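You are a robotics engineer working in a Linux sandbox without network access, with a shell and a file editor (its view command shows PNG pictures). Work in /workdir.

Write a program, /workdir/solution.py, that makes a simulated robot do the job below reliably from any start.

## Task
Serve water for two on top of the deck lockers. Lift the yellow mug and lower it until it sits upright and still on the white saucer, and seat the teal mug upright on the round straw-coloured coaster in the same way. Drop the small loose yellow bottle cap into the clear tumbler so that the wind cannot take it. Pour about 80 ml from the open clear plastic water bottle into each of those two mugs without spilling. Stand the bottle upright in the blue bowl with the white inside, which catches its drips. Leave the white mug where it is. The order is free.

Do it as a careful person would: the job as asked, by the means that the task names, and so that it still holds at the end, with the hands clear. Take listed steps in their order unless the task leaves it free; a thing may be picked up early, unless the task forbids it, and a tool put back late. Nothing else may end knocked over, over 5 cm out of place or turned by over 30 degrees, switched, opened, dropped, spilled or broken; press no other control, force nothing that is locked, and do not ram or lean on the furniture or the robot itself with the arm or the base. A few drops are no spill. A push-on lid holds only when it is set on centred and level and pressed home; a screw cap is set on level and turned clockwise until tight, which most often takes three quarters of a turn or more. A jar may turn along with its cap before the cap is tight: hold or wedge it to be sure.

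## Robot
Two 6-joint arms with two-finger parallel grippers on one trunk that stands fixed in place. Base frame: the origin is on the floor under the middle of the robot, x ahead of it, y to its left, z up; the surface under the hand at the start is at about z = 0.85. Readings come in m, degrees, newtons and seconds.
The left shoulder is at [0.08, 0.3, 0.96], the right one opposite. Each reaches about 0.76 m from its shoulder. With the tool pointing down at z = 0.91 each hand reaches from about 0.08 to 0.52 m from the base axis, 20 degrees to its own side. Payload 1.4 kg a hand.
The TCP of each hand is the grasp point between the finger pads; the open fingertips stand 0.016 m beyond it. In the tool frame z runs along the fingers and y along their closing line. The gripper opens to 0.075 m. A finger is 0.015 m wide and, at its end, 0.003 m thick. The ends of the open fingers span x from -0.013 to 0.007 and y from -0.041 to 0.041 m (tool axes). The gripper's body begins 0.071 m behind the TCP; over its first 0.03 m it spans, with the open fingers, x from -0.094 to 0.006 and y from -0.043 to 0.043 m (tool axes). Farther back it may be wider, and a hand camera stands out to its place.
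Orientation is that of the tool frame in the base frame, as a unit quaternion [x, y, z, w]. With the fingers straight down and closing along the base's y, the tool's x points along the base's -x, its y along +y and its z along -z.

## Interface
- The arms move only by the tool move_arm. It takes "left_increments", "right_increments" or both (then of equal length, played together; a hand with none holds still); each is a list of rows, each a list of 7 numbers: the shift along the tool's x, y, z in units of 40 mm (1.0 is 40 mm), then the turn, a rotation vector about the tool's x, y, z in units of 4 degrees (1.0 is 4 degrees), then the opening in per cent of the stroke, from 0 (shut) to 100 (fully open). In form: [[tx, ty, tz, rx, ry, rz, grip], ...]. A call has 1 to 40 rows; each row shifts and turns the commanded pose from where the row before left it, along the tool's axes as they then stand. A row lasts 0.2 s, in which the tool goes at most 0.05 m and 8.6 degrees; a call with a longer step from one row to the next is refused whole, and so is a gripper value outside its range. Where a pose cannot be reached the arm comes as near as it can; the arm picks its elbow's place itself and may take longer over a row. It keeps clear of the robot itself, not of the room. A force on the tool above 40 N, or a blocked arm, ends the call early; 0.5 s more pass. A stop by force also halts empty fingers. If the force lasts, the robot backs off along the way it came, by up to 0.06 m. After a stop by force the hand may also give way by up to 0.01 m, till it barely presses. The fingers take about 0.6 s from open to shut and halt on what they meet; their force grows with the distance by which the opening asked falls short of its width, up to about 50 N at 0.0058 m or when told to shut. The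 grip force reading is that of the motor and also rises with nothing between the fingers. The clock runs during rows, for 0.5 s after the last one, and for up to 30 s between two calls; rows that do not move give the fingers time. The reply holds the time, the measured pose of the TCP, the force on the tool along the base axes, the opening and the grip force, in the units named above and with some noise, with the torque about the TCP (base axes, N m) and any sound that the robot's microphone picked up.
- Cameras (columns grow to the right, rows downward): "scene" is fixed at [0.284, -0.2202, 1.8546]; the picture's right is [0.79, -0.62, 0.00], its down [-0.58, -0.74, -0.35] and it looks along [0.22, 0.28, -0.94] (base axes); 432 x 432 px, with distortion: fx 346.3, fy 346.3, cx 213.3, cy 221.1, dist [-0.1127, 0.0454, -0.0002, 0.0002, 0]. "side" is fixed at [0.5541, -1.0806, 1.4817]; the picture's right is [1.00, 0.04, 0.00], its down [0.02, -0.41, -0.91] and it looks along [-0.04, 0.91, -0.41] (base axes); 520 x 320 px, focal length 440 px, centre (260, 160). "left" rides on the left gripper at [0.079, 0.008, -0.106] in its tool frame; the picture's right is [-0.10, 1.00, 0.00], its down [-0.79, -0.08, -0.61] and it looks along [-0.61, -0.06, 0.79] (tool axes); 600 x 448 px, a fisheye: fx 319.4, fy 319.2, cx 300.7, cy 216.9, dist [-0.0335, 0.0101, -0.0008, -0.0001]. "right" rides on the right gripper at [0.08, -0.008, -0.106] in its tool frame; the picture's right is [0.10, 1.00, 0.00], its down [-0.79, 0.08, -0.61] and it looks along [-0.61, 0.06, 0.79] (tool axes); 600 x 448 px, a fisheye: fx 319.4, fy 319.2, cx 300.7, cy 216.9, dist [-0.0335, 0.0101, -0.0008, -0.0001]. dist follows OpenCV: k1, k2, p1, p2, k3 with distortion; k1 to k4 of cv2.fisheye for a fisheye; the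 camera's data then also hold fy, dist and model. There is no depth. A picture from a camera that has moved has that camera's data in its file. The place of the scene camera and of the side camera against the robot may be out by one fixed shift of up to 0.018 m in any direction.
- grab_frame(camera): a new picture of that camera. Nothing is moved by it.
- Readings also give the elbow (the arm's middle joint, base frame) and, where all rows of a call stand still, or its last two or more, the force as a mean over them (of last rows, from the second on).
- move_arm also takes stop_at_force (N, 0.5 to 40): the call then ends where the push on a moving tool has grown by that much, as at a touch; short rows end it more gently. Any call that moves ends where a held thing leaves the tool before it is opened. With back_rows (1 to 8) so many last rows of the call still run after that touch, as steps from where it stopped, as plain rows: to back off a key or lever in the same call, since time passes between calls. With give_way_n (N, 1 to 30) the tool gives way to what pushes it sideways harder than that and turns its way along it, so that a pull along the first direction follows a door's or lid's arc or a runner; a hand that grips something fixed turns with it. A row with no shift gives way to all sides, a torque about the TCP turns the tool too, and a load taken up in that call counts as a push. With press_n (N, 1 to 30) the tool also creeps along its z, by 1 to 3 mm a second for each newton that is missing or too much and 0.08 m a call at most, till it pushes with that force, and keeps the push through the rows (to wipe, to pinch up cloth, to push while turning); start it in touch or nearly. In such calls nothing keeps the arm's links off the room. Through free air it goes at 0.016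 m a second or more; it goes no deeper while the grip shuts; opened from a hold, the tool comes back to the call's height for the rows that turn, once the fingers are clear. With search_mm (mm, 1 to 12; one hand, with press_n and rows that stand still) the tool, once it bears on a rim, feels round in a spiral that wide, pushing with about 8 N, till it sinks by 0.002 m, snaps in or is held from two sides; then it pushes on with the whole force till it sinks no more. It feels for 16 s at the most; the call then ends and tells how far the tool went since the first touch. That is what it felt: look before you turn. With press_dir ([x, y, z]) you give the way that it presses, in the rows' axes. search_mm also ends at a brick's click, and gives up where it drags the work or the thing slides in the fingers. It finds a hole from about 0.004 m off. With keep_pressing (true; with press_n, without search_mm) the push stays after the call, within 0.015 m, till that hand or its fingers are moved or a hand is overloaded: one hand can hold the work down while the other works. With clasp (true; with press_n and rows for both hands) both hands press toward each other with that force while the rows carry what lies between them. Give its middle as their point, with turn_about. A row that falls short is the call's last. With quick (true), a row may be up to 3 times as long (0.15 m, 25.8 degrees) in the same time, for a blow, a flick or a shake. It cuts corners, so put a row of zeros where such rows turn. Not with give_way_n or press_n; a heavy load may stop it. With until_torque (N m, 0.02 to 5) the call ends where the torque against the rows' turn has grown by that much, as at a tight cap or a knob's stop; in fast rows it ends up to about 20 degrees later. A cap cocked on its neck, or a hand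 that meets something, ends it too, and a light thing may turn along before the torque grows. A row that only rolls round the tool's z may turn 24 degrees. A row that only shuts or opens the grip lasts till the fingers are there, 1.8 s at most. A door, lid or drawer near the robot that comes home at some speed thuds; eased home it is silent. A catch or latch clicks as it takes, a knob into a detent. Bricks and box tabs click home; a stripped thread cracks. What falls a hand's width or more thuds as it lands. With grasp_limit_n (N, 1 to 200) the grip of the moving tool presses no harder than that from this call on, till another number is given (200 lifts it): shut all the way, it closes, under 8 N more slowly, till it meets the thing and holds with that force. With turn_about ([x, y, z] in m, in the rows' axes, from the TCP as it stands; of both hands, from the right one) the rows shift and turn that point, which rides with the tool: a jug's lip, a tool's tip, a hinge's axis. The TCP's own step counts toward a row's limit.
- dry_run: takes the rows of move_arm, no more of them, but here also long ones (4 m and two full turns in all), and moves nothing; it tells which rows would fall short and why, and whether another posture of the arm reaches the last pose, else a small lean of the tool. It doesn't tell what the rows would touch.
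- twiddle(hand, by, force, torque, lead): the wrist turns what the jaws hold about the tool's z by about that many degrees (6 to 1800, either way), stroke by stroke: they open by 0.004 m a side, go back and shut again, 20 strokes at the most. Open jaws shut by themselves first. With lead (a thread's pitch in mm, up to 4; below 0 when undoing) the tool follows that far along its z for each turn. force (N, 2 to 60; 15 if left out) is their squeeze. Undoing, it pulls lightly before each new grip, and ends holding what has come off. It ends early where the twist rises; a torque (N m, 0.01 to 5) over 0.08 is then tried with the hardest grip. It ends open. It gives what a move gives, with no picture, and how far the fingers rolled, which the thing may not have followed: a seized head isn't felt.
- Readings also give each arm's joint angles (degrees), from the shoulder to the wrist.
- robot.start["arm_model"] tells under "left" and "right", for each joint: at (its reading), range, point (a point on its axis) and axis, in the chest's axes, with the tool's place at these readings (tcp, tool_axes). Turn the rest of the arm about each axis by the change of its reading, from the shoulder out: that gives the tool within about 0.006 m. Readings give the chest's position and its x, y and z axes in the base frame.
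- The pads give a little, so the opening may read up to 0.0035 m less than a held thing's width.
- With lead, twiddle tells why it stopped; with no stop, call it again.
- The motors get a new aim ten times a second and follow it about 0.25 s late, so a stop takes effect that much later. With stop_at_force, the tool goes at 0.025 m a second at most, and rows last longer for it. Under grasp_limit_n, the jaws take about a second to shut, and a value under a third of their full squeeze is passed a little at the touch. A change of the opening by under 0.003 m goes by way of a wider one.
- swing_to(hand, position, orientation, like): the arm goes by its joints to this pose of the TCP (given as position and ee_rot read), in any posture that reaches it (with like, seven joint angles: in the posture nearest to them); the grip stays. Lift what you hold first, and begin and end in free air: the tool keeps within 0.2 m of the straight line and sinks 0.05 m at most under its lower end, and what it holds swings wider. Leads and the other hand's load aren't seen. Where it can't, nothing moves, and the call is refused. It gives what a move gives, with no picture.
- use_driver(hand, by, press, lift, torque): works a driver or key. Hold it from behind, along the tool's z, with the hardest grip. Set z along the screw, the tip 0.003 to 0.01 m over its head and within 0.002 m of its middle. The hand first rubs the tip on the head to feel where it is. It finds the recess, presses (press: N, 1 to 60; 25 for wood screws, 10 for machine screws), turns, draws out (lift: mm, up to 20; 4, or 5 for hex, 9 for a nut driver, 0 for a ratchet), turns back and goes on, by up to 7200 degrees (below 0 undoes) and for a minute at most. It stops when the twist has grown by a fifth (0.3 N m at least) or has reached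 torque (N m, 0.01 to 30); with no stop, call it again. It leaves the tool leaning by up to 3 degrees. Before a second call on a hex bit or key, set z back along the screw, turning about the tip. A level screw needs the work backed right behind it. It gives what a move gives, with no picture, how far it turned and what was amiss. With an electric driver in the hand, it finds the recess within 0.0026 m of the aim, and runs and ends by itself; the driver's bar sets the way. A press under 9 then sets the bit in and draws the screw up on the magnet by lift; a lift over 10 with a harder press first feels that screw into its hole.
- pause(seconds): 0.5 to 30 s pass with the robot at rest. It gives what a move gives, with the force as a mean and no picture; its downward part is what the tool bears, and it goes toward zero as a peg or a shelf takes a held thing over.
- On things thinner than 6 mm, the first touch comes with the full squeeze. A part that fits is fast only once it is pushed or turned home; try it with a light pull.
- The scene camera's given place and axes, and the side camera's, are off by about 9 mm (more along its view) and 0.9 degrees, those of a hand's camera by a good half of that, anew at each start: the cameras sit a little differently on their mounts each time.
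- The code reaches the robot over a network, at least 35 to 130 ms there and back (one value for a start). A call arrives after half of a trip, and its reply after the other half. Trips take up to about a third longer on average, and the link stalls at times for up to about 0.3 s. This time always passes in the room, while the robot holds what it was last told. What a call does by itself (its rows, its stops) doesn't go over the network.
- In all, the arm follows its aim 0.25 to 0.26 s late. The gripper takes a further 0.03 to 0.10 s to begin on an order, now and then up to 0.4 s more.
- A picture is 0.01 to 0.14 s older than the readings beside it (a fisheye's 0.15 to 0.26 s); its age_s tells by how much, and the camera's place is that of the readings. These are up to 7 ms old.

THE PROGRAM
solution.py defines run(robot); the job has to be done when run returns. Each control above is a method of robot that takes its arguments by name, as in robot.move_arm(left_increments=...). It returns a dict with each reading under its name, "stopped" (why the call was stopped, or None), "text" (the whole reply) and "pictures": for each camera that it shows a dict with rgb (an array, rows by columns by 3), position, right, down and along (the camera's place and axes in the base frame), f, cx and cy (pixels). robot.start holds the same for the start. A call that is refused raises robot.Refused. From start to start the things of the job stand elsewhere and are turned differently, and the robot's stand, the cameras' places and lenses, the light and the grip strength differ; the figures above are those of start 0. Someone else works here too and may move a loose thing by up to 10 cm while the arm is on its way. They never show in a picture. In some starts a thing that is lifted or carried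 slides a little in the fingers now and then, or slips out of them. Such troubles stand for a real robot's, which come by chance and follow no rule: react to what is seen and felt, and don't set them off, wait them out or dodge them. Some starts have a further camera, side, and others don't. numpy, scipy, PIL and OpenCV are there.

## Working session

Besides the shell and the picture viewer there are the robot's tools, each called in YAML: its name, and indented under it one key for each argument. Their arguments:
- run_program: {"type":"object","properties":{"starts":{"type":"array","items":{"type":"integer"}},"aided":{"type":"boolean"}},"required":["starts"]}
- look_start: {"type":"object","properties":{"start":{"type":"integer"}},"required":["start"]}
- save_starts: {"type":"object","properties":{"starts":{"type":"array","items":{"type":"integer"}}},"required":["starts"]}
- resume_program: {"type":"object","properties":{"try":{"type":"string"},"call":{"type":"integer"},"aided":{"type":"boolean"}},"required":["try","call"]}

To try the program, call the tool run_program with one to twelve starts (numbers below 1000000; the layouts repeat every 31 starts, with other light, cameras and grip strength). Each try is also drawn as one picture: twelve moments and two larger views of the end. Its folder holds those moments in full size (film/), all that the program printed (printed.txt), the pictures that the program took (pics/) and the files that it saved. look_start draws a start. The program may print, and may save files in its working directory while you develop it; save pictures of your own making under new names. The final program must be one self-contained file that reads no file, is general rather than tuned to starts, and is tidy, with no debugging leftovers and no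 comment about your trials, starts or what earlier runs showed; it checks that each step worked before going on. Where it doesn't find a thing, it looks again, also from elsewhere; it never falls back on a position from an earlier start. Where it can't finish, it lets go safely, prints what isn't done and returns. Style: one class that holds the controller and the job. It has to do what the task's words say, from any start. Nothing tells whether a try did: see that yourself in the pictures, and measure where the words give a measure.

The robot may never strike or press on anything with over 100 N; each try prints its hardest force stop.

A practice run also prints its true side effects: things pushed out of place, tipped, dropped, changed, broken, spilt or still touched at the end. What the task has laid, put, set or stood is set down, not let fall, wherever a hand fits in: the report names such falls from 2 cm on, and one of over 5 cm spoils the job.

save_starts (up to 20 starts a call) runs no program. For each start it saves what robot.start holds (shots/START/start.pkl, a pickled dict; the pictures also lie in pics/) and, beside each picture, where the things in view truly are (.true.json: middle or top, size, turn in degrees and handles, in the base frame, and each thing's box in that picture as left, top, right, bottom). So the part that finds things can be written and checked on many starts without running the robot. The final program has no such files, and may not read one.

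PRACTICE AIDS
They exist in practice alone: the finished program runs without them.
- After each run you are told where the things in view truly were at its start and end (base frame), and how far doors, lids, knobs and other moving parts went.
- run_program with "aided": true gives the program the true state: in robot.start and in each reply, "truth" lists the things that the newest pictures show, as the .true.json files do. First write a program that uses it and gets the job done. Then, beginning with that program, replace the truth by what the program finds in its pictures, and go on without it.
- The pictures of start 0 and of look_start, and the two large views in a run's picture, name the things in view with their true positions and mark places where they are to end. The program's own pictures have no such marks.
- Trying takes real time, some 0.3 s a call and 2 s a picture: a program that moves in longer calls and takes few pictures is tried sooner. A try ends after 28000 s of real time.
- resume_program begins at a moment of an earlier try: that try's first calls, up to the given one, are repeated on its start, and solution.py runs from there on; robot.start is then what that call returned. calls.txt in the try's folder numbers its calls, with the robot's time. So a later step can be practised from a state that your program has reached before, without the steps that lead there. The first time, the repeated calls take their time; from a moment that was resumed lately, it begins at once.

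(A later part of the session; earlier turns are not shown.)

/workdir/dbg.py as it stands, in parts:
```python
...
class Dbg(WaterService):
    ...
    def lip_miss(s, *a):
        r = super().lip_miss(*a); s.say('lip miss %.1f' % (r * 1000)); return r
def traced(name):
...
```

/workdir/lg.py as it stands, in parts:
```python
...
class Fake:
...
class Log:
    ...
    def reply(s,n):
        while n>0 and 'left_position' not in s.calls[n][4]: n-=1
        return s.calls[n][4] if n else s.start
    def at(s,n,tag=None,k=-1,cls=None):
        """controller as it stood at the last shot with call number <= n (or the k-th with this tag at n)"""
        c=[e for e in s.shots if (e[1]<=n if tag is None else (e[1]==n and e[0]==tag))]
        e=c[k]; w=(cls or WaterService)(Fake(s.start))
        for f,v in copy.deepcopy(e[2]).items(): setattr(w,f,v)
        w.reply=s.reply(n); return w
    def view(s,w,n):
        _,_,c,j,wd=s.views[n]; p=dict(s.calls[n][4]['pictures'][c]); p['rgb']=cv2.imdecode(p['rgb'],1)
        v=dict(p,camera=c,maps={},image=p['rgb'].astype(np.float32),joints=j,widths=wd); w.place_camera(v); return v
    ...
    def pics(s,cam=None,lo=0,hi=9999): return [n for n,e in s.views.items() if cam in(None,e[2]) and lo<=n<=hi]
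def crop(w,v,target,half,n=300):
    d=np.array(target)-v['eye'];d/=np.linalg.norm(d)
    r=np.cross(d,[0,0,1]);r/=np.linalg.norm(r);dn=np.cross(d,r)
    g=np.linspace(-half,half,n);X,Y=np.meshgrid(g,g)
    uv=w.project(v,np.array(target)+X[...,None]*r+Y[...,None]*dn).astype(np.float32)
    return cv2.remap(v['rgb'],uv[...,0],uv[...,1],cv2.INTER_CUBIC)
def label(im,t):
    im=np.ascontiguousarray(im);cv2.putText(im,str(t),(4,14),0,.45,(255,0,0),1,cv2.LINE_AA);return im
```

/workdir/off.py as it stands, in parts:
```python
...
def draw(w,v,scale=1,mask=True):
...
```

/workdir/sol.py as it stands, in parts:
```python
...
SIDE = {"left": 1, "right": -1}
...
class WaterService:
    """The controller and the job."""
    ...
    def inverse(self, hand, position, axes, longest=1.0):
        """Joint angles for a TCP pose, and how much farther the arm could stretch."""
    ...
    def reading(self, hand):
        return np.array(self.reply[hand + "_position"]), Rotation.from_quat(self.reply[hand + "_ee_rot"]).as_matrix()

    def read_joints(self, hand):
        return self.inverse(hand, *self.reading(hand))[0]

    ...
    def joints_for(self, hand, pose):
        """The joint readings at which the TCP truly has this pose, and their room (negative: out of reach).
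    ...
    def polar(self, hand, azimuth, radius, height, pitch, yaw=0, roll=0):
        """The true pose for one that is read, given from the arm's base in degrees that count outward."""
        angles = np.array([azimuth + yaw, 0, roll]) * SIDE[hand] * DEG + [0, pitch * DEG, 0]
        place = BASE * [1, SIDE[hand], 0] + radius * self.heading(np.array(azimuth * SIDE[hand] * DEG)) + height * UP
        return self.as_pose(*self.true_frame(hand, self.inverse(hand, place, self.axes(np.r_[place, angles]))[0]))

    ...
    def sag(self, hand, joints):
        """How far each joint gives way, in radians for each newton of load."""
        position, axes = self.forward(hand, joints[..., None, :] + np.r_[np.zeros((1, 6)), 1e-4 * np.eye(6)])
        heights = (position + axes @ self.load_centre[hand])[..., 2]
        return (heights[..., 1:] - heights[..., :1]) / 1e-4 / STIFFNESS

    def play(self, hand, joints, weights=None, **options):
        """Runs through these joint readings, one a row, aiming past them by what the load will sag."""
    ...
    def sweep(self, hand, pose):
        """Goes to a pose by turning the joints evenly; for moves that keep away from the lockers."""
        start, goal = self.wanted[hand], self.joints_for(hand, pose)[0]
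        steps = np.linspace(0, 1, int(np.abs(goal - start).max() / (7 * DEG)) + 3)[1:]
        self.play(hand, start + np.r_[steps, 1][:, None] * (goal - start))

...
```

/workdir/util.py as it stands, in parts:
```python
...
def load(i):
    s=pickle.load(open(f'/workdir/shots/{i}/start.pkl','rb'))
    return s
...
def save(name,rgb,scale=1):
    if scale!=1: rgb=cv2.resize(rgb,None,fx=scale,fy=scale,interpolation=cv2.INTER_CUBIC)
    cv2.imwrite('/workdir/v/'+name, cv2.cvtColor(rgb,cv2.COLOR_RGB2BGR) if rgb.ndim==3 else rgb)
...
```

run_program:
  starts: [0,12,24,1]
  aided: true

```text
start 0: the program ran to its end; ended at 508 s after 260 calls; force stops 0; side effects: none; picture: runs/011_start0/film.png
truly, at the start (base frame, m): mug middle [0.423, 0.082, 0.894], turned 3.0 degrees; woven coaster middle [0.632, -0.032, 0.852], turned -5.0 degrees; lid middle [0.45, 0.354, 0.856], turned 0.0 degrees; deck tumbler middle [0.444, 0.228, 0.896], turned -92.0 degrees; mug middle [0.555, 0.338, 0.894], turned -84.0 degrees; saucer middle [0.692, 0.228, 0.86], turned -95.0 degrees; picnic water bottle middle [0.508, -0.164, 0.956], turned -52.0 degrees; bowl middle [0.669, -0.211, 0.879], turned -90.0 degrees; mug middle [0.719, -0.336, 0.894], turned 0.0 degrees; deck cloth middle [0.581, -0.621, 0.853]; beaker middle [0.543, -0.245, 0.513], turned -89.0 degrees; towel locker door middle [0.369, 0.255, 0.47], turned to 0.0 degrees (shut 0.0, open 95.0); game locker door middle [0.369, -0.195, 0.47], turned to 0.0 degrees (shut 0.0, open 95.0); picnic mat middle [0.579, 0.629, 0.852]; steel boule middle [0.546, -0.141, 0.496], turned -90.0 degrees
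truly, at the end (base frame, m): mug middle [0.651, -0.036, 0.899], turned -14.0 degrees; woven coaster middle [0.632, -0.032, 0.852], turned -5.0 degrees; lid middle [0.447, 0.227, 0.868], turned -19.0 degrees; deck tumbler middle [0.444, 0.228, 0.896], turned -92.0 degrees; mug middle [0.691, 0.211, 0.9], turned -86.0 degrees; saucer middle [0.692, 0.228, 0.86], turned -94.0 degrees; picnic water bottle middle [0.67, -0.207, 0.963], turned -61.0 degrees; bowl middle [0.669, -0.211, 0.879], turned -90.0 degrees; picnic mat middle [0.579, 0.629, 0.852]; deck cloth middle [0.581, -0.621, 0.853]
truly, parts that move: towel locker door turns from 0 (shut) to 95 (open) degrees: 0 at the start, 0 to 0 on the way, 0 at the end; game locker door turns from 0 (shut) to 95 (open) degrees: 0 at the start, 0 to 0 on the way, 0 at the end
Water is served.

start 12: the program ran to its end; ended at 713 s after 332 calls; force stops 0; side effects: none; picture: runs/011_start12/film.png
truly, at the start (base frame, m): mug middle [0.499, 0.07, 0.894], turned 0.0 degrees; woven coaster middle [0.679, -0.056, 0.852], turned -25.0 degrees; lid middle [0.47, 0.37, 0.856], turned 0.0 degrees; deck tumbler middle [0.471, 0.284, 0.896], turned 130.0 degrees; mug middle [0.629, 0.406, 0.894], turned 161.0 degrees; saucer middle [0.767, 0.18, 0.86], turned -88.0 degrees; picnic water bottle middle [0.46, -0.046, 0.956], turned -9.0 degrees; bowl middle [0.543, -0.236, 0.879], turned -65.0 degrees; mug middle [0.739, -0.32, 0.894], turned 0.0 degrees; deck cloth middle [0.631, -0.571, 0.853]; towel locker door middle [0.419, 0.305, 0.47], turned to 0.0 degrees (shut 0.0, open 95.0); game locker door middle [0.419, -0.145, 0.47], turned to 0.0 degrees (shut 0.0, open 95.0)
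truly, at the end (base frame, m): mug middle [0.696, -0.058, 0.899], turned -5.0 degrees; woven coaster middle [0.678, -0.057, 0.852], turned -24.0 degrees; lid middle [0.469, 0.283, 0.868], turned 57.0 degrees; deck tumbler middle [0.471, 0.284, 0.896], turned 130.0 degrees; mug middle [0.754, 0.197, 0.9], turned 119.0 degrees; saucer middle [0.767, 0.18, 0.86], turned -88.0 degrees; picnic water bottle middle [0.54, -0.238, 0.964], turned -36.0 degrees; bowl middle [0.543, -0.236, 0.879], turned -65.0 degrees
truly, parts that move: towel locker door turns from 0 (shut) to 95 (open) degrees: 0 at the start, 0 to 0 on the way, 0 at the end; game locker door turns from 0 (shut) to 95 (open) degrees: 0 at the start, 0 to 0 on the way, 0 at the end
324 s: the right arm stopped: stopped in row 2 (right hand): the arm was blocked; the commanded pose is now the measured one
Water is served.

start 24: the program ran to its end; ended at 572 s after 290 calls; force stops 0; side effects: none; picture: runs/011_start24/film.png
truly, at the start (base frame, m): mug middle [0.445, 0.044, 0.894], turned -50.0 degrees; woven coaster middle [0.63, -0.047, 0.852], turned -118.0 degrees; lid middle [0.45, 0.363, 0.856], turned 0.0 degrees; deck tumbler middle [0.437, 0.244, 0.896], turned 134.0 degrees; mug middle [0.589, 0.353, 0.894], turned 0.0 degrees; saucer middle [0.637, 0.206, 0.86], turned 102.0 degrees; picnic water bottle middle [0.45, -0.091, 0.956], turned -76.0 degrees; bowl middle [0.472, -0.243, 0.879], turned -36.0 degrees; mug middle [0.719, -0.327, 0.894], turned 0.0 degrees; towel locker door middle [0.369, 0.255, 0.47], turned to 0.0 degrees (shut 0.0, open 95.0); deck cloth middle [0.581, -0.621, 0.853]; game locker door middle [0.369, -0.195, 0.47], turned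 to 0.0 degrees (shut 0.0, open 95.0)
truly, at the end (base frame, m): mug middle [0.641, -0.062, 0.899], turned -54.0 degrees; woven coaster middle [0.63, -0.047, 0.852], turned -118.0 degrees; lid middle [0.441, 0.243, 0.868], turned -42.0 degrees; deck tumbler middle [0.437, 0.244, 0.896], turned 134.0 degrees; mug middle [0.655, 0.207, 0.9], turned 5.0 degrees; saucer middle [0.637, 0.206, 0.86], turned 101.0 degrees; picnic water bottle middle [0.472, -0.241, 0.963], turned -96.0 degrees; bowl middle [0.472, -0.243, 0.879], turned -36.0 degrees; picnic mat middle [0.579, 0.629, 0.852]; deck cloth middle [0.581, -0.621, 0.853]
truly, parts that move: towel locker door turns from 0 (shut) to 95 (open) degrees: 0 at the start, 0 to 0 on the way, 0 at the end; game locker door turns from 0 (shut) to 95 (open) degrees: 0 at the start, 0 to 0 on the way, 0 at the end
471 s: the bottle does not show where it was let go
Water is served.

start 1: the program ran to its end; ended at 763 s after 335 calls; force stops 0; side effects: picnic water tipped; spilled 184 ml or g; spilled 20 ml, which were soaked up; mug is still touched; something was spilt; picture: runs/011_start1/film.png
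truly, at the start (base frame, m): mug middle [0.521, -0.006, 0.894], turned -67.0 degrees; woven coaster middle [0.739, -0.086, 0.852], turned 33.0 degrees; lid middle [0.481, 0.27, 0.856], turned 0.0 degrees; deck tumbler middle [0.506, 0.153, 0.896], turned 103.0 degrees; mug middle [0.641, 0.26, 0.894], turned -16.0 degrees; saucer middle [0.702, 0.095, 0.86], turned 16.0 degrees; picnic water bottle middle [0.469, -0.151, 0.956], turned 111.0 degrees; bowl middle [0.486, -0.289, 0.879], turned 89.0 degrees; picnic mat middle [0.579, 0.579, 0.852]; game locker door middle [0.369, -0.245, 0.47], turned to 0.0 degrees (shut 0.0, open 95.0); towel locker door middle [0.369, 0.205, 0.47], turned to 0.0 degrees (shut 0.0, open 95.0)
truly, at the end (base frame, m): mug middle [0.723, -0.101, 0.927], turned -124.0 degrees; woven coaster middle [0.739, -0.086, 0.852], turned 33.0 degrees; lid middle [0.507, 0.152, 0.868], turned -25.0 degrees; deck tumbler middle [0.506, 0.153, 0.896], turned 104.0 degrees; mug middle [0.639, -0.037, 0.894], turned -37.0 degrees; saucer middle [0.702, 0.095, 0.86], turned 16.0 degrees; picnic water bottle middle [0.63, -0.374, 0.881], turned 92.0 degrees; bowl middle [0.483, -0.295, 0.879], turned 100.0 degrees; mug middle [0.75, -0.42, 0.894], turned 0.0 degrees; picnic mat middle [0.579, 0.579, 0.852]
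truly, parts that move: game locker door turns from 0 (shut) to 95 (open) degrees: 0 at the start, 0 to 0 on the way, 0 at the end; towel locker door turns from 0 (shut) to 95 (open) degrees: 0 at the start, 0 to 0 on the way, 0 at the end
416 s: the bottle is not over its place
471 s: the bottle does not show where it was let go
572 s: the bottle was not found
718 s: there is no way to set the teal mug down there
LIMIT
```

```bash
cd /workdir; cat show.sh; for r in 0 12 24 1; do echo == $r; grep -E "splash|measure|lip miss|aim_lip|fill " runs/011_start$r/log.txt | awk '{$1="";$2="";printf "%s |",$0} END{print ""}' | sed 's/splash \. /S/g;s/measure//g;s/lip miss/lip/g;s/ mug//g;s/  */ /g;s/W [0-9.]* //g' | cut -c1-1200; done
```

```text
# show.sh run from to [filter-out]
awk -v a=$2 -v b=$3 '$1>=a && $1<=b' runs/$1/log.txt | grep -v "${4:-zzzz}" | sed "s/np.float64//g;s/array//g;s/  */ /g;s/'TRUE', //;s/picnic water //;s/, 'mid'.*//" | cut -c1-190
== 0
 fill teal | aim_lip teal [-304.7 998.7 40.6] | S71.0 | teal 0.0 tilt 65.5 [65] | lip 0.2 | S73.2 | teal 0.0 tilt 65.8 [65] | lip 0.2 | S75.4 | teal 0.0 tilt 66.0 [65] | lip 0.3 | S77.6 | teal 0.0 tilt 66.1 [65] | lip 0.3 | S79.8 | teal 0.0 tilt 66.1 [65] | lip 0.4 | S82.0 | teal 13.6 tilt 65.6 [65] | lip 0.3 | S84.2 | teal 44.5 tilt 65.5 [65] | lip 0.3 | S85.6 | teal 84.3 tilt 65.3 [64] | lip 0.3 | fill yellow | aim_lip yellow [ 180.4 1547.9 72.9] | S84.6 | yellow 48.4 tilt 67.1 [67] | lip 0.1 | S85.3 | yellow 85.5 tilt 67.5 [68] | lip 0.1 |
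== 12
 fill teal | aim_lip teal [ 800.7 2051. 36.4] | !! RuntimeError('the right arm stopped: stopped in row 2 (right hand): the arm was blocked; the commanded pose is now the d one') | !! RuntimeError('the right arm stopped: stopped in row 2 (right hand): the arm was blocked; the commanded pose is now the d one') | fill teal | aim_lip teal [ 752.5 2040.9 48.2] | S71.0 | teal 0.0 tilt 66.8 [66] | lip 1.3 | S73.2 | teal 0.0 tilt 67.0 [66] | lip 2.9 | S75.4 | teal 0.0 tilt 67.2 [66] | lip 3.7 | S77.6 | teal 0.0 tilt 67.2 [66] | lip 4.4 | S79.8 | teal 17.3 tilt 67.4 [67] | lip 4.8 | S82.0 | teal 55.9 tilt 67.5 [67] | lip 4.5 | S82.5 | teal 65.7 tilt 67.2 [66] | lip 4.5 | S83.1 | teal 77.0 tilt 67.4 [66] | lip 4.5 | fill yellow | aim_lip yellow [ 739.5 1985. 35.7] | S82.1 | yellow 0.0 tilt 66.7 [66] | lip 0.2 | S84.3 | yellow 36.0 tilt 67.0 [66] | lip 0.3 | S86.1 | yellow 74.5 tilt 67.0 [66] | lip 0.4 | S86.2 | yellow 67.4 tilt 66.6 [64] | lip 0.4 | S86.5 | yellow 67.4 tilt 66.9 [65] | lip 0.4 | S86.8 | yellow 67.4 tilt 66.8 [65] | lip 0.5 | S87.1 | yellow 70.3 tilt 66.7 [64] | lip 0.5 | S87.5 | yellow 76.5 tilt 66.5 [64] | lip 0.6 |
== 24
 fill teal | aim_lip teal [ -38.1 1366.2 46.6] | S71.0 | teal 0.0 tilt 66.3 [66] | lip 2.0 | S73.2 | teal 0.0 tilt 66.6 [67] | lip 2.8 | S75.4 | teal 0.0 tilt 65.9 [66] | lip 2.9 | S77.6 | teal 0.0 tilt 65.9 [66] | lip 2.9 | S79.8 | teal 15.8 tilt 65.6 [66] | lip 2.9 | S82.0 | teal 50.0 tilt 65.7 [66] | lip 3.0 | S83.0 | teal 73.8 tilt 65.5 [65] | lip 3.0 | S83.1 | teal 87.8 tilt 65.5 [65] | lip 2.9 | fill yellow | aim_lip yellow [ 368.3 1601.2 35.3] | S82.1 | yellow 0.0 tilt 67.1 [66] | lip 0.5 | S84.3 | yellow 22.6 tilt 66.9 [66] | lip 0.3 | S86.5 | yellow 57.4 tilt 67.0 [66] | lip 0.4 | S87.0 | yellow 82.5 tilt 67.2 [66] | lip 0.7 |
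== 1
 fill teal | aim_lip teal [ 105.1 1337.2 35. ] | S71.0 | teal 0.0 tilt 68.2 [68] | lip 0.9 | S73.2 | teal 0.0 tilt 67.8 [67] | lip 1.5 | S75.4 | teal 0.0 tilt 68.5 [68] | lip 2.6 | S77.6 | teal 0.0 tilt 68.6 [68] | lip 3.0 | S79.8 | teal 22.4 tilt 68.4 [67] | lip 3.2 | S82.0 | teal 53.2 tilt 68.5 [67] | lip 3.3 | S82.8 | teal 78.8 tilt 68.6 [68] | lip 3.4 | fill yellow | aim_lip yellow [ 393.2 1631.9 35. ] | S81.8 | yellow 0.0 tilt 67.5 [66] | lip 1.6 | S84.0 | yellow 22.4 tilt 67.7 [67] | lip 2.5 | S86.2 | yellow 64.5 tilt 67.5 [66] | lip 2.9 | S86.3 | yellow 87.7 tilt 67.5 [66] | lip 3.1 |
```

```bash
cd /workdir && awk '$2>370 && $2<475' runs/011_start1/log.txt | grep -v "plan_placing\|  ->.*float" | cut -c1-235 | head -70
```

```text
173 372.9  look left sau99 coa86 yel80 bot63
173 372.9    load bottle foot [ 637.8 -241.5   55.6] tilt [-2.3 52.9] inhand [87.7 -1.5 16.7] [-55.7   0.4 -13.4] W 2.8 w 59.5 ('TRUE', 'picnic water bottle', [0.631, -0.136, 0.947], 'tilt', 66, [0.868, 1.026], 'mid', array([ 633.5, -1
173 372.9  measure yellow mug 87.7 W 2.8 tilt 67.5 [66]
173 372.9  lip miss 3.1
174 379.1 seat bottle
174 379.1  pick bottle [ 487.5 -292.1  859.9] None
174 379.1  place right .
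174 379.1   travel left [ 416.3 -122.  1152.7  -63.7   22.9   96.7]
176 390.7   travel right [ 491.8 -291.2 1025.2    1.1   13.5    0.5]
179 393.7   look right yel75 bot38
179 393.7   look scene sau99 tea58 coa91 whi92 tum99 yel55 bot82
179 393.7     load bottle foot [ 562.5 -225.    78.5] tilt [ 0.  -0.2] inhand [87.6 -1.3 17.8] [-55.6   0.4 -13.7] W 2.5 w 59.5 ('TRUE', 'picnic water bottle', [0.56, -0.221, 1.037], 'tilt', 1, [0.93, 1.144], 'mid', array([ 562.6, -225
179 393.7   travel right [ 491.  -291.4 1025.4    1.1   13.8    0.4]
180 398.0   settle right [3.7 0.1 1. ] -> [3.7 0.1 1. ] 0 trim [0. 0. 0. 0. 0. 0.]
183 398.0   look right coa83 yel78 bot50
183 398.0   look scene bow91 sau99 tea57 coa91 whi92 tum99 yel54
183 398.0   look left bow98 whi96 bot73
183 398.0     load bottle foot [ 493.  -291.5   91. ] tilt [-0.3 -0.3] inhand [86.5 -1.  17.5] [-55.7   0.1 -13.3] W 2.5 w 59.5 ('TRUE', 'picnic water bottle', [0.489, -0.288, 1.047], 'tilt', 1, [0.939, 1.154], 'mid', array([ 492.5, -2
184 402.6   settle right [ 1.7  0.1 -2.1] -> [ 1.7  0.1 -2.1] 0 trim [0. 0. 0. 0. 0. 0.]
186 406.2   settle right [0.8 0.  3.6] -> [-0.2  0.1 -0.4] 1 trim [ 0.   0.5  0.6 -1.2 -0.1 -0.2]
190 406.2   refit_load bottle . 0.5
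190 406.2   look right yel48 bot46
190 406.2   look scene bow90 sau99 tea58 coa91 whi92 tum99 yel58
190 406.2   look left bow98 whi95
190 406.2   look side bow88 sau99 tea55 coa90 whi50 tum98 yel75
190 406.2     load bottle foot [ 486.2 -289.8   27.4] tilt [-8.1 -3.1] inhand [86.8  2.4 14.6] [-53.4  -2.8 -20.6] W 2.5 w 59.5 ('TRUE', 'picnic water bottle', [0.484, -0.289, 0.979], 'tilt', 1, [0.872, 1.086], 'mid', array([ 471.1, -2
190 406.2   lift right 2.5411408548713204
193 415.6    look right coa82 yel81 bot44
193 415.6      load bottle foot [ 483.3 -289.7   77.4] tilt [-6.9 -3.1] inhand [86.8  2.5 14.3] [-53.5  -2.8 -20.4] W 2.9 w 59.5 ('TRUE', 'picnic water bottle', [0.485, -0.289, 1.032], 'tilt', 1, [0.925, 1.139], 'mid', array([ 470.5, -
193 415.6   !! RuntimeError('the bottle is not over its place')
193 415.6  !! RuntimeError('the bottle is not over its place')
193 415.6 recover
193 415.6  travel left [ 237.6  538.7 1096.9   54.7   60.6   -2.3]
194 424.1  survey
196 424.1   travel left [ 356.5  244.5 1117.8   -9.6   66.5   -1.4]
201 429.4   refit_load bottle . 0.5
201 429.4   look left bow88 sau96 tea65 whi82 tum96 yel77 bot-22
201 429.4   look right coa83 yel81 bot43
201 429.4   look scene bow91 sau99 tea60 coa91 whi92 tum99 yel59
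201 429.4   look side bow90 sau99 tea55 coa90 whi49 tum98 yel75 bot-24
201 429.4     load bottle foot [ 483.6 -290.4   78.5] tilt [-6.9 -3.1] inhand [86.9  2.4 14.2] [-53.5  -2.8 -20.3] W 2.9 w 59.5 ('TRUE', 'picnic water bottle', [0.485, -0.289, 1.034], 'tilt', 1, [0.927, 1.141], 'mid', array([ 470.9, -2
201 429.4    things bow [ 487.6 -292.1] sau [704.1  89.8] tea [515.2   6.6] coa [740.3 -90.8] whi [ 731.2 -423.9] tum [509.4 148. ] yel [625.7 -29.4]
201 429.4 seat bottle
201 429.4  pick bottle [ 487.6 -292.1  859.9] None
201 429.4  place right .
201 429.4   travel left [ 432.6 -167.8 1084.1  -52.7   20.6 -106.6]
202 440.4   travel right [ 505.2 -289.6 1022.3    1.1   20.8   -3. ]
204 440.4   look right coa83 yel80 bot54
204 440.4   look scene bow90 sau99 tea58 coa91 whi92 tum99 yel56
204 440.4     load bottle foot [ 484.3 -290.4   80. ] tilt [-7.1 -3. ] inhand [86.7  2.4 14.4] [-53.5  -2.8 -20.4] W 2.9 w 59.5 ('TRUE', 'picnic water bottle', [0.485, -0.29, 1.035], 'tilt', 1, [0.928, 1.142], 'mid', array([ 471.1, -29
204 440.4   travel right [ 504.8 -289.8 1022.1    1.    20.8   -3. ]
205 445.4   settle right [-1.1 -0.7  1.8] -> [-1.1 -0.7  1.8] 0 trim [0. 0. 0. 0. 0. 0.]
209 445.4   refit_load bottle . 0.5
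209 445.4   look right coa72 whi11 yel54 bot27
209 445.4   look scene bow87 sau99 tea57 coa91 whi92 tum99 yel58
209 445.4   look left bow98 tea40 coa87 bot52
209 445.4   look side bow89 sau99 tea55 coa90 whi50 tum98 yel76 bot-11
209 445.4     load bottle foot [ 490.3 -292.1   89.7] tilt [-1.2 -0.3] inhand [85.3  2.8 15.9] [-53.3  -2.9 -20.8] W 2.9 w 59.5 ('TRUE', 'picnic water bottle', [0.5, -0.288, 1.042], 'tilt', 7, [0.931, 1.152], 'mid', array([ 488. , -292
211 453.3   settle right [ 0.5 -0.5  3. ] -> [ 0.1 -1.   1.3] 1 trim [ 0.   0.3 -0.1  0.4  0.2 -0.2]
213 457.0   settle right [ 1.5 -0.1  3.9] -> [0.1 0.4 0.4] 1 trim [ 0.   0.5  0.5 -0.2  0.2 -0.2]
217 457.0   refit_load bottle . 0.52785165309906
217 457.0   look right yel72 bot64
217 457.0   look scene bow90 sau99 tea57 coa91 whi92 tum99 yel58
217 457.0   look left bow98 tea42 coa88
217 457.0   look side bow89 sau99 tea54 coa90 whi49 tum98 yel76
217 457.0     load bottle foot [ 496.  -287.    25.9] tilt [-1.7 -2.1] inhand [78.6  7.9 24. ] [-52.4  -4.9 -22.6] W 2.9 w 59.5 ('TRUE', 'picnic water bottle', [0.499, -0.287, 0.976], 'tilt', 8, [0.865, 1.087], 'mid', array([ 492.9, -2
219 463.9   settle right [2.7 0.4 2. ] -> [ 0.1  0.3 -1.3] 1 trim [ 0.   0.2  0.8  0.1  0.3 -0.6]
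219 463.9   lower right [ 496.5 -293.2  940.     1.    23.2   -5.3]
220 466.9     -> width 0.0595 42.1 err [1.  1.1 6.9] [ 489.8 -291.8   14.8]
220 466.9   step_back right
```

```bash
cd /workdir && python - <<'E'
from lg import *
L=Log('011_start1')
w=L.at(190,'before') if any(e[:2]==('before',190) for e in L.shots) else L.at(186)
print([(n,L.views[n][2]) for n in L.pics(None,180,191)])
ims=[]
for n in L.pics(None,187,190):
    v=L.view(w,n)
    im=draw(w,v,1) if v['camera'] in SIDE else crop(w,v,[.486,-.29,.97],.16,448)
    ims.append(label(cv2.resize(im,(600 if v['camera'] in SIDE else 448,448)),f"{n} {v['camera']}"))
save('a.png',np.vstack([np.hstack([ims[0],ims[1]]),np.hstack([ims[2],ims[3]])]))
E
```

```text
[(181, 'right'), (182, 'scene'), (183, 'left'), (187, 'right'), (188, 'scene'), (189, 'left'), (190, 'side')]
```

View /workdir/v/a.png

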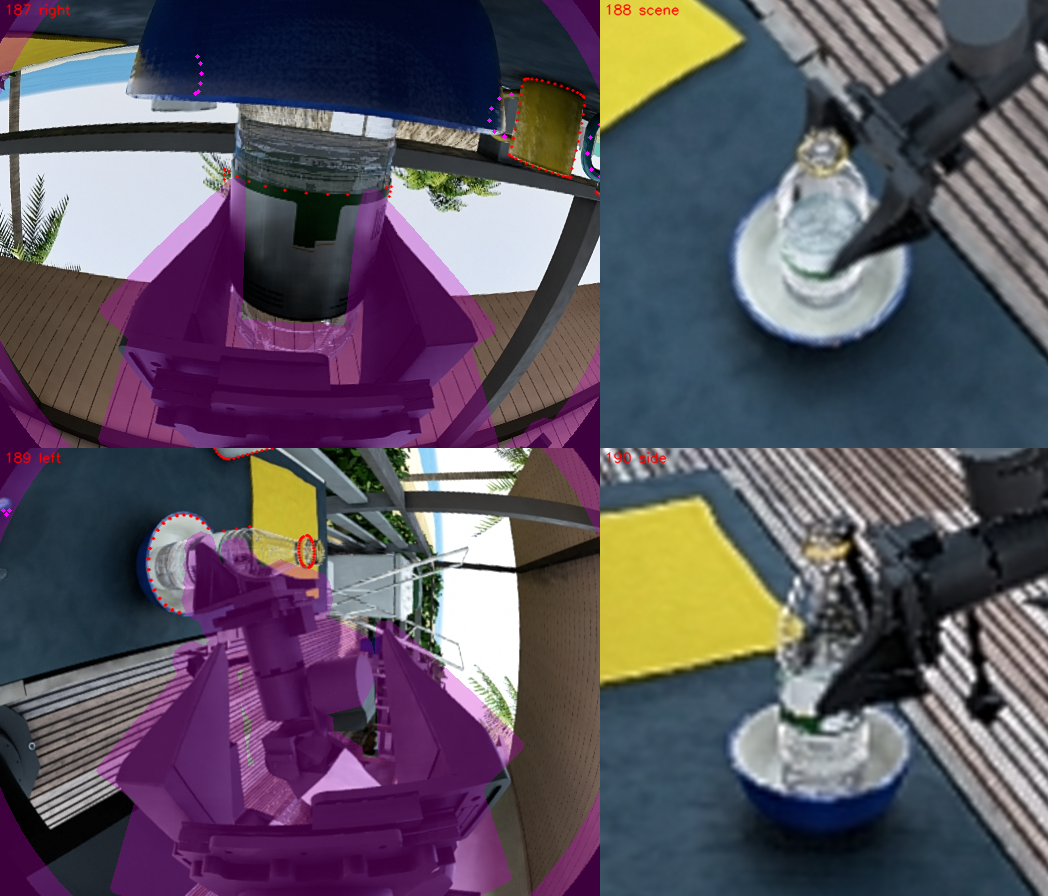

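```bash
cd /workdir && awk '$2>270 && $2<332' runs/011_start12/log.txt | grep -v "plan_placing\|  ->.*float" | sed "s/np.float64//g;s/array//g;s/  */ /g;s/'TRUE', //;s/picnic water //;s/, 'mid'.*//" | cut -c1-200 | head -40; python - <<'E'
from lg import *
L=Log('011_start12')
for n,e in L.calls.items():
    r=e[4]
    if 300<r.get('t',0)<332 and e[2]!='grab_frame':
        print(n,e[2],r['t'],r.get('stopped'),np.array(r['right_joint angles']),np.array(r['right_wrist_force']),np.array(r['right_ft_torque']),np.array(r['right_position'])*1000)
E
```

```text
145 273.2 settle right [-1.7 -2.1 -3. ] -> [0.9 1.1 0.9] 1 trim [ 0.2 0.2 -0.4 -0.2 -0.1 -0.2]
146 275.3 settle right [-1.7 -0. 2.3] -> [-1.7 -0. 2.3] 0 trim [ 0.2 0.2 -0.4 -0.2 -0.1 -0.2]
147 275.3 look right bot48 tea78 yel72
150 280.6 settle right [-0. 2.5 4.6] -> [-0.4 0.6 -0.6] 2 trim [-0.5 0.4 -0.2 0.3 0.8 -0.5]
150 280.6 grip right 0.0 7
151 283.1 -> width 0.0583 41.0 err [ 0.4 -0. -0.5] None
151 283.1 lift right 4.6
154 286.8 look right coa77 tea60 bot69
154 286.8 load bottle foot [460.7 -45.9 22.9] tilt [0.4 0. ] inhand [84.7 -0.4 17.9] [-55.6 -0.3 -14. ] W 4.2 w 58.3 ('bottle', [0.46, -0.045, 0.978], 'tilt', 0, [0.871, 1.085]
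154 286.8 plan_pour teal mug [679.7 -57.2 856.2] . 0.01
154 286.8 -> [([ 45.9, 117.5, 2.1]), ([ 614.7, -45.9, 1074.4, -53.7, 18.3, 98.3]), '.']
154 286.8 travel right [ 733.1 -153.6 979.1 45.9 14.1 -0.3]
157 292.3 look scene bow91 sau99 coa80 whi98 tum99 tea53 yel62 bot38
157 292.3 look right yel67 bot65
157 292.3 load bottle foot [ 654.9 -149.7 77.5] tilt [-1. -0.1] inhand [84.5 -0.3 18.4] [-55.6 -0.4 -14. ] W 4.2 w 58.3 ('bottle', [0.651, -0.148, 1.031], 'tilt', 0, [0.924, 1.138]
157 292.3 travel right [ 732.5 -153.9 979.1 45.9 14.1 -0.4]
160 299.7 settle right [-1.2 0.1 7.2] -> [-0.4 0.2 -0.4] 2 trim [-0.1 1.2 -0.7 0.3 0.2 0.1]
160 299.7 travel left [ 614.7 -45.9 1074.4 -53.7 18.3 98.3]
163 305.9 look left bow95 coa88 tea81 yel97 bot65
163 305.9 look right tea75 bot60
163 305.9 load bottle foot [ 730.5 -156.3 41.2] tilt [ 0.1 -0.2] inhand [85. -0.7 17.6] [-55.5 -0.2 -14.1] W 4.2 w 58.3 ('bottle', [0.729, -0.156, 0.994], 'tilt', 1, [0.888, 1.101]
164 313.8 aim_lip teal mug [ 800.7 2051. 36.4]
168 318.4 !! RuntimeError('the right arm stopped: stopped in row 2 (right hand): the arm was blocked; the commanded pose is now the measured one')
169 323.9 !! RuntimeError('the right arm stopped: stopped in row 2 (right hand): the arm was blocked; the commanded pose is now the measured one')
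169 323.9 recover
169 323.9 travel left [ 217.2 544.3 1104.8 60.2 56.5 9.1]
170 330.2 survey
172 330.2 travel left [ 352.1 244.2 1122.8 -4.1 62.4 9.3]
161 move_arm 305.9 None [  3.6  55.1   0.   54.   -3.   47.9 -13.1] [-8.2 -0.4 -4. ] [-0.  -0.1  0.1] [ 723.9 -154.1  990.4]
164 move_arm 313.8 None [ 11.5  50.6   0.   69.2  -9.2  78.9 -73.6] [ 9.7  2.5 -3.4] [0.1 0.1 0.1] [ 739.7 -171.1  959.8]
165 move_arm 314.9 None [ 11.8  50.6   0.   70.1  -9.9  79.4 -74.3] [ 7.5  1.  -5.4] [0.1 0.  0. ] [ 738.1 -169.5  955.5]
166 move_arm 316.0 None [ 11.8  49.7   0.   70.6 -10.1  79.4 -74.2] [10.5  2.  -5. ] [0.1 0.  0.1] [ 737.  -169.9  963. ]
167 move_arm 317.5 stopped in row 2 (right hand): the arm was blocked; the commanded pose is now the measured one [ 11.7  50.6   0.   71.1  -5.3  79.1 -73.2] [ 1.7 -0.9 -0.7] [ 0.  -0.2  0. ] [ 726.1 -172.9  929.7]
168 swing_to 318.4 None [ 11.8  50.5   0.   71.1  -5.   79.3 -73.3] [-8.6 -1.7 -6.4] [ 0.1 -0.1  0. ] [ 725.5 -171.9  929.6]
169 move_arm 323.9 None [  3.8  54.3   0.   53.2  -1.9  48.  -14. ] [-0.5 -0.2 -2.4] [-0.   0.  -0.1] [ 723.4 -152.6 1002.1]
170 move_arm 330.2 None [  3.7  54.3   0.   53.2  -1.9  48.  -14. ] [-1.5  0.4 -2.9] [-0.  0. -0.] [ 723.7 -152.8 1001.3]
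```

```bash
cd /workdir && python - <<'E'
from lg import *
L=Log('011_start12')
w=L.at(164,'aim_lip')
print('W',w.weight,'trim',np.degrees(w.trim['right']),'wanted',np.degrees(w.wanted['right']),'sag deg/N',np.degrees(w.sag('right',w.wanted['right'])))
p,A=w.command['right']
print('cmd',p*1000,np.degrees(w.inverse('right',p,A)[0]))
for n in (165,166,167):
    for row in L.calls[n][3]['right_increments']:
        p=p+A@np.array(row[:3])*.04;A=A@Rotation.from_rotvec(np.radians(row[3:6])*4).as_matrix()
    print(n,p*1000,np.degrees(w.inverse('right',p,A)[0]),np.array(L.calls[n][3]['right_increments'])[0,:6]*[40,40,40,4,4,4])
print(L.calls[167][4]['text'][:300])
for n in (164,165,166,167): print([l for l in L.calls[n][4]['text'].split('\n') if 'allow' in l or 'grip' in l or 'width' in l])
E
```

```text
W {'left': 0.0, 'right': np.float64(4.177229608283128)} trim [-0.1  1.2 -0.7  0.3  0.2  0.1] wanted [ 11.8  49.5  70.4 -10.   10.6 -74. ] sag deg/N [ 0.  -0.5 -0.3 -1.3 -0.1 -0.3]
cmd [ 749.1 -168.2 1015.7] [ 11.7  48.6  68.3 -15.1  10.6 -75.2]
165 [ 746.3 -167.  1022. ] [ 12.   47.6  69.4 -15.8  10.1 -75.5] [-3.8 -4.8 -3.4  0.6  0.1 -0.5]
166 [ 744.5 -167.3 1032.2] [ 12.   46.6  69.6 -15.8  10.1 -75.2] [-3.1 -9.2 -3.7  0.8 -0.2  0.2]
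167 [ 744.3 -167.2 1035.6] [ 12.   46.3  69.5 -15.8  10.1 -75. ] [-1.2 -3.2 -0.7  0.3 -0.1  0.2]
t: 317.5
left_position: [0.6221, -0.0346, 1.0617]
left_ee_rot: [0.792, 0.223, 0.173, 0.542]
left_wrist_force: [0.1, -0.8, 0.2]
left_ft_torque: [-0.01, 0.0, 0.0]
left_width: 0.075
left_gripper_force: 0.1
left_joint angles: [27.5, 36.3, 0.0, 73.0, 4.0, 63.0, -103.2]
left_elbow: [0.2138, 0.2177, 1.171]
['left_width: 0.075', 'left_gripper_force: 0.1', 'right_width: 0.0584', 'right_gripper_force: 40.8', "right joints allow a turn about the tool's z of: [190.0, -40.0]"]
['left_width: 0.075', 'left_gripper_force: 0.1', 'right_width: 0.0584', 'right_gripper_force: 41.4', "right joints allow a turn about the tool's z of: [190.0, -40.0]"]
['left_width: 0.075', 'left_gripper_force: 0.1', 'right_width: 0.0584', 'right_gripper_force: 41.4', "right joints allow a turn about the tool's z of: [190.0, -40.0]"]
['left_width: 0.075', 'left_gripper_force: 0.1', 'right_width: 0.0584', 'right_gripper_force: 41.4', "right joints allow a turn about the tool's z of: [190.0, -40.0]"]
```

```bash
cd /workdir && cat > t13.py <<'E'
from lg import *
for r in sorted(glob.glob('runs/00[89]_start*')+glob.glob('runs/011_start*')):
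    try: L=Log(r[5:])
    except Exception: continue
    w=WaterService(Fake(L.start));cmd=dict(w.command);out=[]
    for n,e in L.calls.items():
        k,rp=e[3],e[4]
        if e[2]=='swing_to': cmd[k['hand']]=np.array(k['position']),Rotation.from_quat(k['orientation']).as_matrix()
        if e[2]!='move_arm': continue
        for h in SIDE:
            if h+'_increments' in k:
                p,A=cmd[h];p0=p
                for row in k[h+'_increments']:
                    p=p+A@np.array(row[:3])*.04;A=A@Rotation.from_rotvec(np.radians(row[3:6])*4).as_matrix()
                cmd[h]=p,A
                d=np.linalg.norm(p-rp[h+'_position']);a=np.degrees((Rotation.from_quat(rp[h+'_ee_rot']).inv()*Rotation.from_matrix(A)).magnitude())
                out.append((round(d*1000),round(a,1),n,round(np.linalg.norm(p-p0)*1000),len(k[h+'_increments']),'STOP' if rp['stopped'] else ''))
    print(r[5:],[tuple(float(x) if not isinstance(x,str) else x for x in o) for o in sorted(out)[::-1][:4]])
E
python t13.py | sed 's/\.0//g'
```

```text
008_start0 [(50, 8.7, 164, 74, 10, ''), (48, 8.2, 165, 4, 2, ''), (39, 7.3, 167, 30, 7, ''), (38, 5.4, 86, 6, 2, '')]
008_start1 [(41, 6.2, 82, 12, 2, ''), (41, 6.1, 184, 7, 2, ''), (41, 5.9, 185, 2, 2, ''), (40, 6, 189, 1, 4, '')]
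008_start17 [(44, 6.4, 176, 9, 2, ''), (41, 6.2, 68, 52, 10, ''), (41, 5.7, 175, 53, 10, ''), (39, 6.1, 69, 9, 2, '')]
008_start2 [(54, 8.8, 147, 76, 10, ''), (51, 8.2, 154, 6, 2, ''), (49, 8.2, 148, 3, 2, ''), (47, 8.4, 167, 0, 10, '')]
009_start0 [(57, 8.2, 503, 20, 5, ''), (50, 9.1, 227, 6, 2, ''), (48, 8.8, 226, 73, 10, ''), (43, 6.8, 474, 8, 2, '')]
009_start1 [(53, 8.9, 464, 1, 2, ''), (53, 8.9, 463, 1, 4, ''), (53, 8.9, 459, 2, 2, ''), (53, 8.7, 458, 4, 2, '')]
009_start12 [(70, 9.7, 282, 2, 2, ''), (69, 9.6, 284, 1, 2, ''), (69, 9.4, 280, 2, 2, ''), (68, 9.8, 274, 2, 2, '')]
009_start24 [(56, 8.4, 70, 8, 2, 'STOP'), (48, 8.2, 248, 72, 10, ''), (47, 6.6, 292, 22, 7, ''), (46, 8.5, 271, 5, 2, '')]
011_start0 [(49, 8.5, 133, 74, 10, ''), (45, 7, 237, 9, 2, ''), (45, 6.7, 236, 56, 10, ''), (43, 7.7, 134, 4, 2, '')]
011_start1 [(62, 8.8, 304, 12, 2, ''), (62, 8.5, 312, 3, 2, ''), (60, 8.7, 309, 6, 6, ''), (60, 8.5, 311, 1, 2, '')]
011_start12 [(108, 16.7, 167, 3, 2, 'STOP'), (70, 10.1, 166, 10, 2, ''), (67, 9.9, 165, 7, 2, ''), (65, 9.3, 179, 13, 4, '')]
011_start24 [(50, 8, 183, 6, 2, ''), (50, 7.9, 182, 9, 2, ''), (48, 8.3, 132, 72, 10, ''), (45, 7.2, 181, 54, 9, '')]
```

```bash
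cd /workdir && cat > x1.py <<'E'


np.set_printoptions(precision=1, suppress=True, linewidth=200)
def run(robot):
    w = WaterService(robot); h = 'left'
    w.sweep(h, w.polar(h, 0, 0.22, 0.97, 90)); w.opening[h] = 0.0
    def lag():
        p, A = w.command[h]; q, B = w.reading(h)
        return '%.0fmm %.1fdeg J%s F%s' % (np.linalg.norm(p - q) * 1000, np.degrees(Rotation.from_matrix(A.T @ B).magnitude()), np.degrees(w.inverse(h, p, A)[0] - w.read_joints(h))[1:4], np.array(w.reply[h + '_wrist_force']))
    for az, r, pitch, mode in ((35, .44, 40, 'slow'), (25, .66, 40, 'slow'), (25, .66, 40, 'creep'), (25, .66, 40, 'fast'), (35, .44, 40, 'fast')):
        w.sweep(h, w.polar(h, az, r, 1.05, pitch, 0, 90)); w.sweep(h, w.polar(h, az, r, 0.88, pitch, 0, 90))
        J = lambda z: w.joints_for(h, w.polar(h, az, r, z, pitch, 0, 90))[0]
        hist = []
        try:
            if mode == 'slow':
                for z in np.arange(.85, .74, -.003):
                    w.play(h, [J(z)] * 2); hist.append(lag())
            elif mode == 'creep':
                w.play(h, [J(.83), J(.81)]); hist.append(lag())
                for z in np.arange(.81, .74, -.004):
                    w.play(h, [J(z)]); hist.append(lag())
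            else:
                w.play(h, [J(.86)]); w.play(h, [J(.82), J(.775)]); hist.append(lag())
                w.play(h, [J(.775)] * 1); hist.append('still1 ' + lag())
                w.play(h, [J(.775)] * 2); hist.append('still2 ' + lag())
                w.play(h, [J(.775)] * 12); hist.append('still12 ' + lag())
                w.play(h, [J(z) for z in np.linspace(.775, .78, 10)]); hist.append('back ' + lag())
        except RuntimeError as e: hist.append(str(e)[21:90])
        print(r, mode, *hist[-4:], sep='\n   ')
        w.sweep(h, w.polar(h, az, r, 1.05, pitch, 0, 90))
E
python - <<'E'
s=open('/workdir/sol.py').read()+open('/workdir/x1.py').read()
open('/workdir/solution.py','w').write(s)
E
```

```text
(no output)
```

run_program:
  starts: [0]
  aided: true

```text
start 0: the program ran to its end; ended at 126 s after 107 calls; force stops 1, the hardest at 40 N; side effects: picnic mat was pushed out of place; picture: runs/012_start0/film.png
truly, at the start (base frame, m): mug middle [0.423, 0.082, 0.894], turned 3.0 degrees; woven coaster middle [0.632, -0.032, 0.852], turned -5.0 degrees; lid middle [0.45, 0.354, 0.856], turned 0.0 degrees; deck tumbler middle [0.444, 0.228, 0.896], turned -92.0 degrees; mug middle [0.555, 0.338, 0.894], turned -84.0 degrees; saucer middle [0.692, 0.228, 0.86], turned -95.0 degrees; picnic water bottle middle [0.508, -0.164, 0.956], turned -52.0 degrees; bowl middle [0.669, -0.211, 0.879], turned -90.0 degrees; mug middle [0.719, -0.336, 0.894], turned 0.0 degrees; deck cloth middle [0.581, -0.621, 0.853]; beaker middle [0.543, -0.245, 0.513], turned -89.0 degrees; towel locker door middle [0.369, 0.255, 0.47], turned to 0.0 degrees (shut 0.0, open 95.0); game locker door middle [0.369, -0.195, 0.47],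 turned to 0.0 degrees (shut 0.0, open 95.0); picnic mat middle [0.579, 0.629, 0.852]; steel boule middle [0.546, -0.141, 0.496], turned -90.0 degrees
truly, at the end (base frame, m): mug middle [0.423, 0.082, 0.894], turned 3.0 degrees; woven coaster middle [0.632, -0.032, 0.852], turned -5.0 degrees; lid middle [0.45, 0.354, 0.856], turned 0.0 degrees; deck tumbler middle [0.444, 0.228, 0.896], turned -92.0 degrees; mug middle [0.555, 0.338, 0.894], turned -84.0 degrees; saucer middle [0.692, 0.228, 0.86], turned -95.0 degrees; picnic water bottle middle [0.508, -0.164, 0.956], turned -52.0 degrees; bowl middle [0.669, -0.211, 0.879], turned -90.0 degrees; mug middle [0.719, -0.336, 0.894], turned 0.0 degrees; picnic mat middle [0.655, 0.655, 0.851]; deck cloth middle [0.581, -0.621, 0.853]; beaker middle [0.543, -0.245, 0.513], turned -89.0 degrees; game locker door middle [0.369, -0.195, 0.47], turned to 0.0 degrees (shut 0.0, open 95.0); steel boule middle [0.546, -0.141, 0.496], turned -90.0 degrees
truly, parts that move: towel locker door turns from 0 (shut) to 95 (open) degrees: 0 at the start, 0 to 0 on the way, 0 at the end; game locker door turns from 0 (shut) to 95 (open) degrees: 0 at the start, 0 to 0 on the way, 0 at the end; shoe locker door turns from 0 (shut) to 95 (open) degrees: 0 at the start, 0 to 0 on the way, 0 at the end
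0.44
   slow
   114mm 20.8deg J[ 6.4  0.8 13.8] F[-11.   -7.9  23.7]
   119mm 21.7deg J[ 6.5  0.8 14.5] F[-11.1  -7.1  23.8]
   123mm 22.7deg J[ 6.5  0.8 15.5] F[-11.1  -7.   24. ]
   127mm 23.5deg J[ 6.6  0.9 16.1] F[-11.2  -8.   25.2]
0.66
   slow
   80mm 11.5deg J[4.2 0.2 7.1] F[-5.9 -2.3  6.7]
   82mm 12.0deg J[4.3 0.2 7.5] F[-6.9 -2.6  7.2]
   85mm 12.6deg J[4.3 0.3 8.1] F[-6.7 -2.1  7.7]
    stopped in row 2 (left hand): the arm was blocked; the commanded pos
0.66
   creep
   88mm 12.7deg J[4.  1.3 7.5] F[-6.  -2.7  8.5]
   92mm 13.4deg J[3.9 1.7 7.7] F[-6.4 -2.3  8.2]
   96mm 14.1deg J[4.1 1.6 8.3] F[-6.1 -2.2  9.2]
    stopped in row 1 (left hand): the arm was blocked; the commanded pos
0.66
   fast
   still1 83mm 11.6deg J[3.8 1.7 6.2] F[-5.7 -2.3  7.6]
   still2 83mm 11.6deg J[3.8 1.7 6.2] F[-4.8 -0.6  8.4]
   still12 83mm 11.6deg J[3.7 1.7 6.2] F[-5.2 -2.1  8.8]
   back 79mm 11.7deg J[3.  1.8 6.9] F[-1.3 -0.1  6.4]
0.44
   fast
    stopped in row 2 (left hand): the force on the tool passed its limit
```

```bash
cd /workdir && cat > resume.py <<'E'


import pickle, copy
np.set_printoptions(precision=1, suppress=True, linewidth=200)
def restored(robot, run, n, cls=None):
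    start, log = pickle.load(open('/workdir/runs/%s/log.pkl' % run, 'rb'))
    class F: pass
    f = F(); f.start = start
    w = (cls or WaterService)(f); w.robot = robot
    shot = [e for e in log if e[0] not in ('call', 'view') and e[1] == n][-1]
    for k, v in shot[2].items(): setattr(w, k, v)
    w.reply = [e[4] for e in log if e[0] == 'call' and e[1] <= n and 'left_position' in e[4]][-1]
    return w
E
cat > x2.py <<'E'
def run(robot):
    w = restored(robot, '011_start12', 160); h = 'right'
    def lag():
        p, A = w.command[h]; q, B = w.reading(h)
        return '%.0f/%.1f/J%.1f' % (np.linalg.norm(p - q) * 1000, np.degrees(Rotation.from_matrix(A.T @ B).magnitude()), np.degrees(w.inverse(h, p, A)[0] - w.read_joints(h))[3])
    for r in (.69, .6, .5):
        J = lambda z, az=0, roll=0: w.joints_for(h, w.polar(h, az - 3, r, z, 10, 0, roll))[0]
        def home(): w.trim[h] = np.zeros(6); w.sweep(h, w.polar(h, -3, r, 1.16, 10)); w.play(h, [J(1.13), J(1.1), J(1.1)])
        for step, rows in ((.0005, 2), (.0015, 2), (.003, 2), (.006, 2), (.001, 30), (.003, 14)):
            home(); hist = [lag()]; z = 1.1
            try:
                while z < 1.14:
                    w.play(h, [J(z + step * (k + 1)) for k in range(rows)]); z += step * rows; hist.append(lag())
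            except RuntimeError as e: hist.append('STOP' + str(e)[33:40])
            print(r, step, rows, hist[0], *hist[-3:])
        home(); hist = []
        try:
            w.play(h, [J(1.12), J(1.14), J(1.14)]); hist.append('up ' + lag())
            w.play(h, [J(1.14)] * 10); hist.append('still ' + lag())
            w.play(h, [J(1.14, 0, k * .1) for k in range(10)]); hist.append('roll ' + lag())
            w.play(h, [J(1.14, k * .03, .9) for k in range(10)]); hist.append('side ' + lag())
            w.play(h, [J(1.14 - k * .0003, .27, .9) for k in range(10)]); hist.append('down ' + lag())
        except RuntimeError as e: hist.append('STOP' + str(e)[33:40])
        print(r, *hist)
E
cat sol.py resume.py x2.py > solution.py; sed -n 158,162p runs/011_start12/calls.txt | cut -c1-100
```

```text
158 297.5 s move_arm
159 298.6 s move_arm
160 299.7 s move_arm
161 305.9 s move_arm
162 306.1 s grab_frame
```

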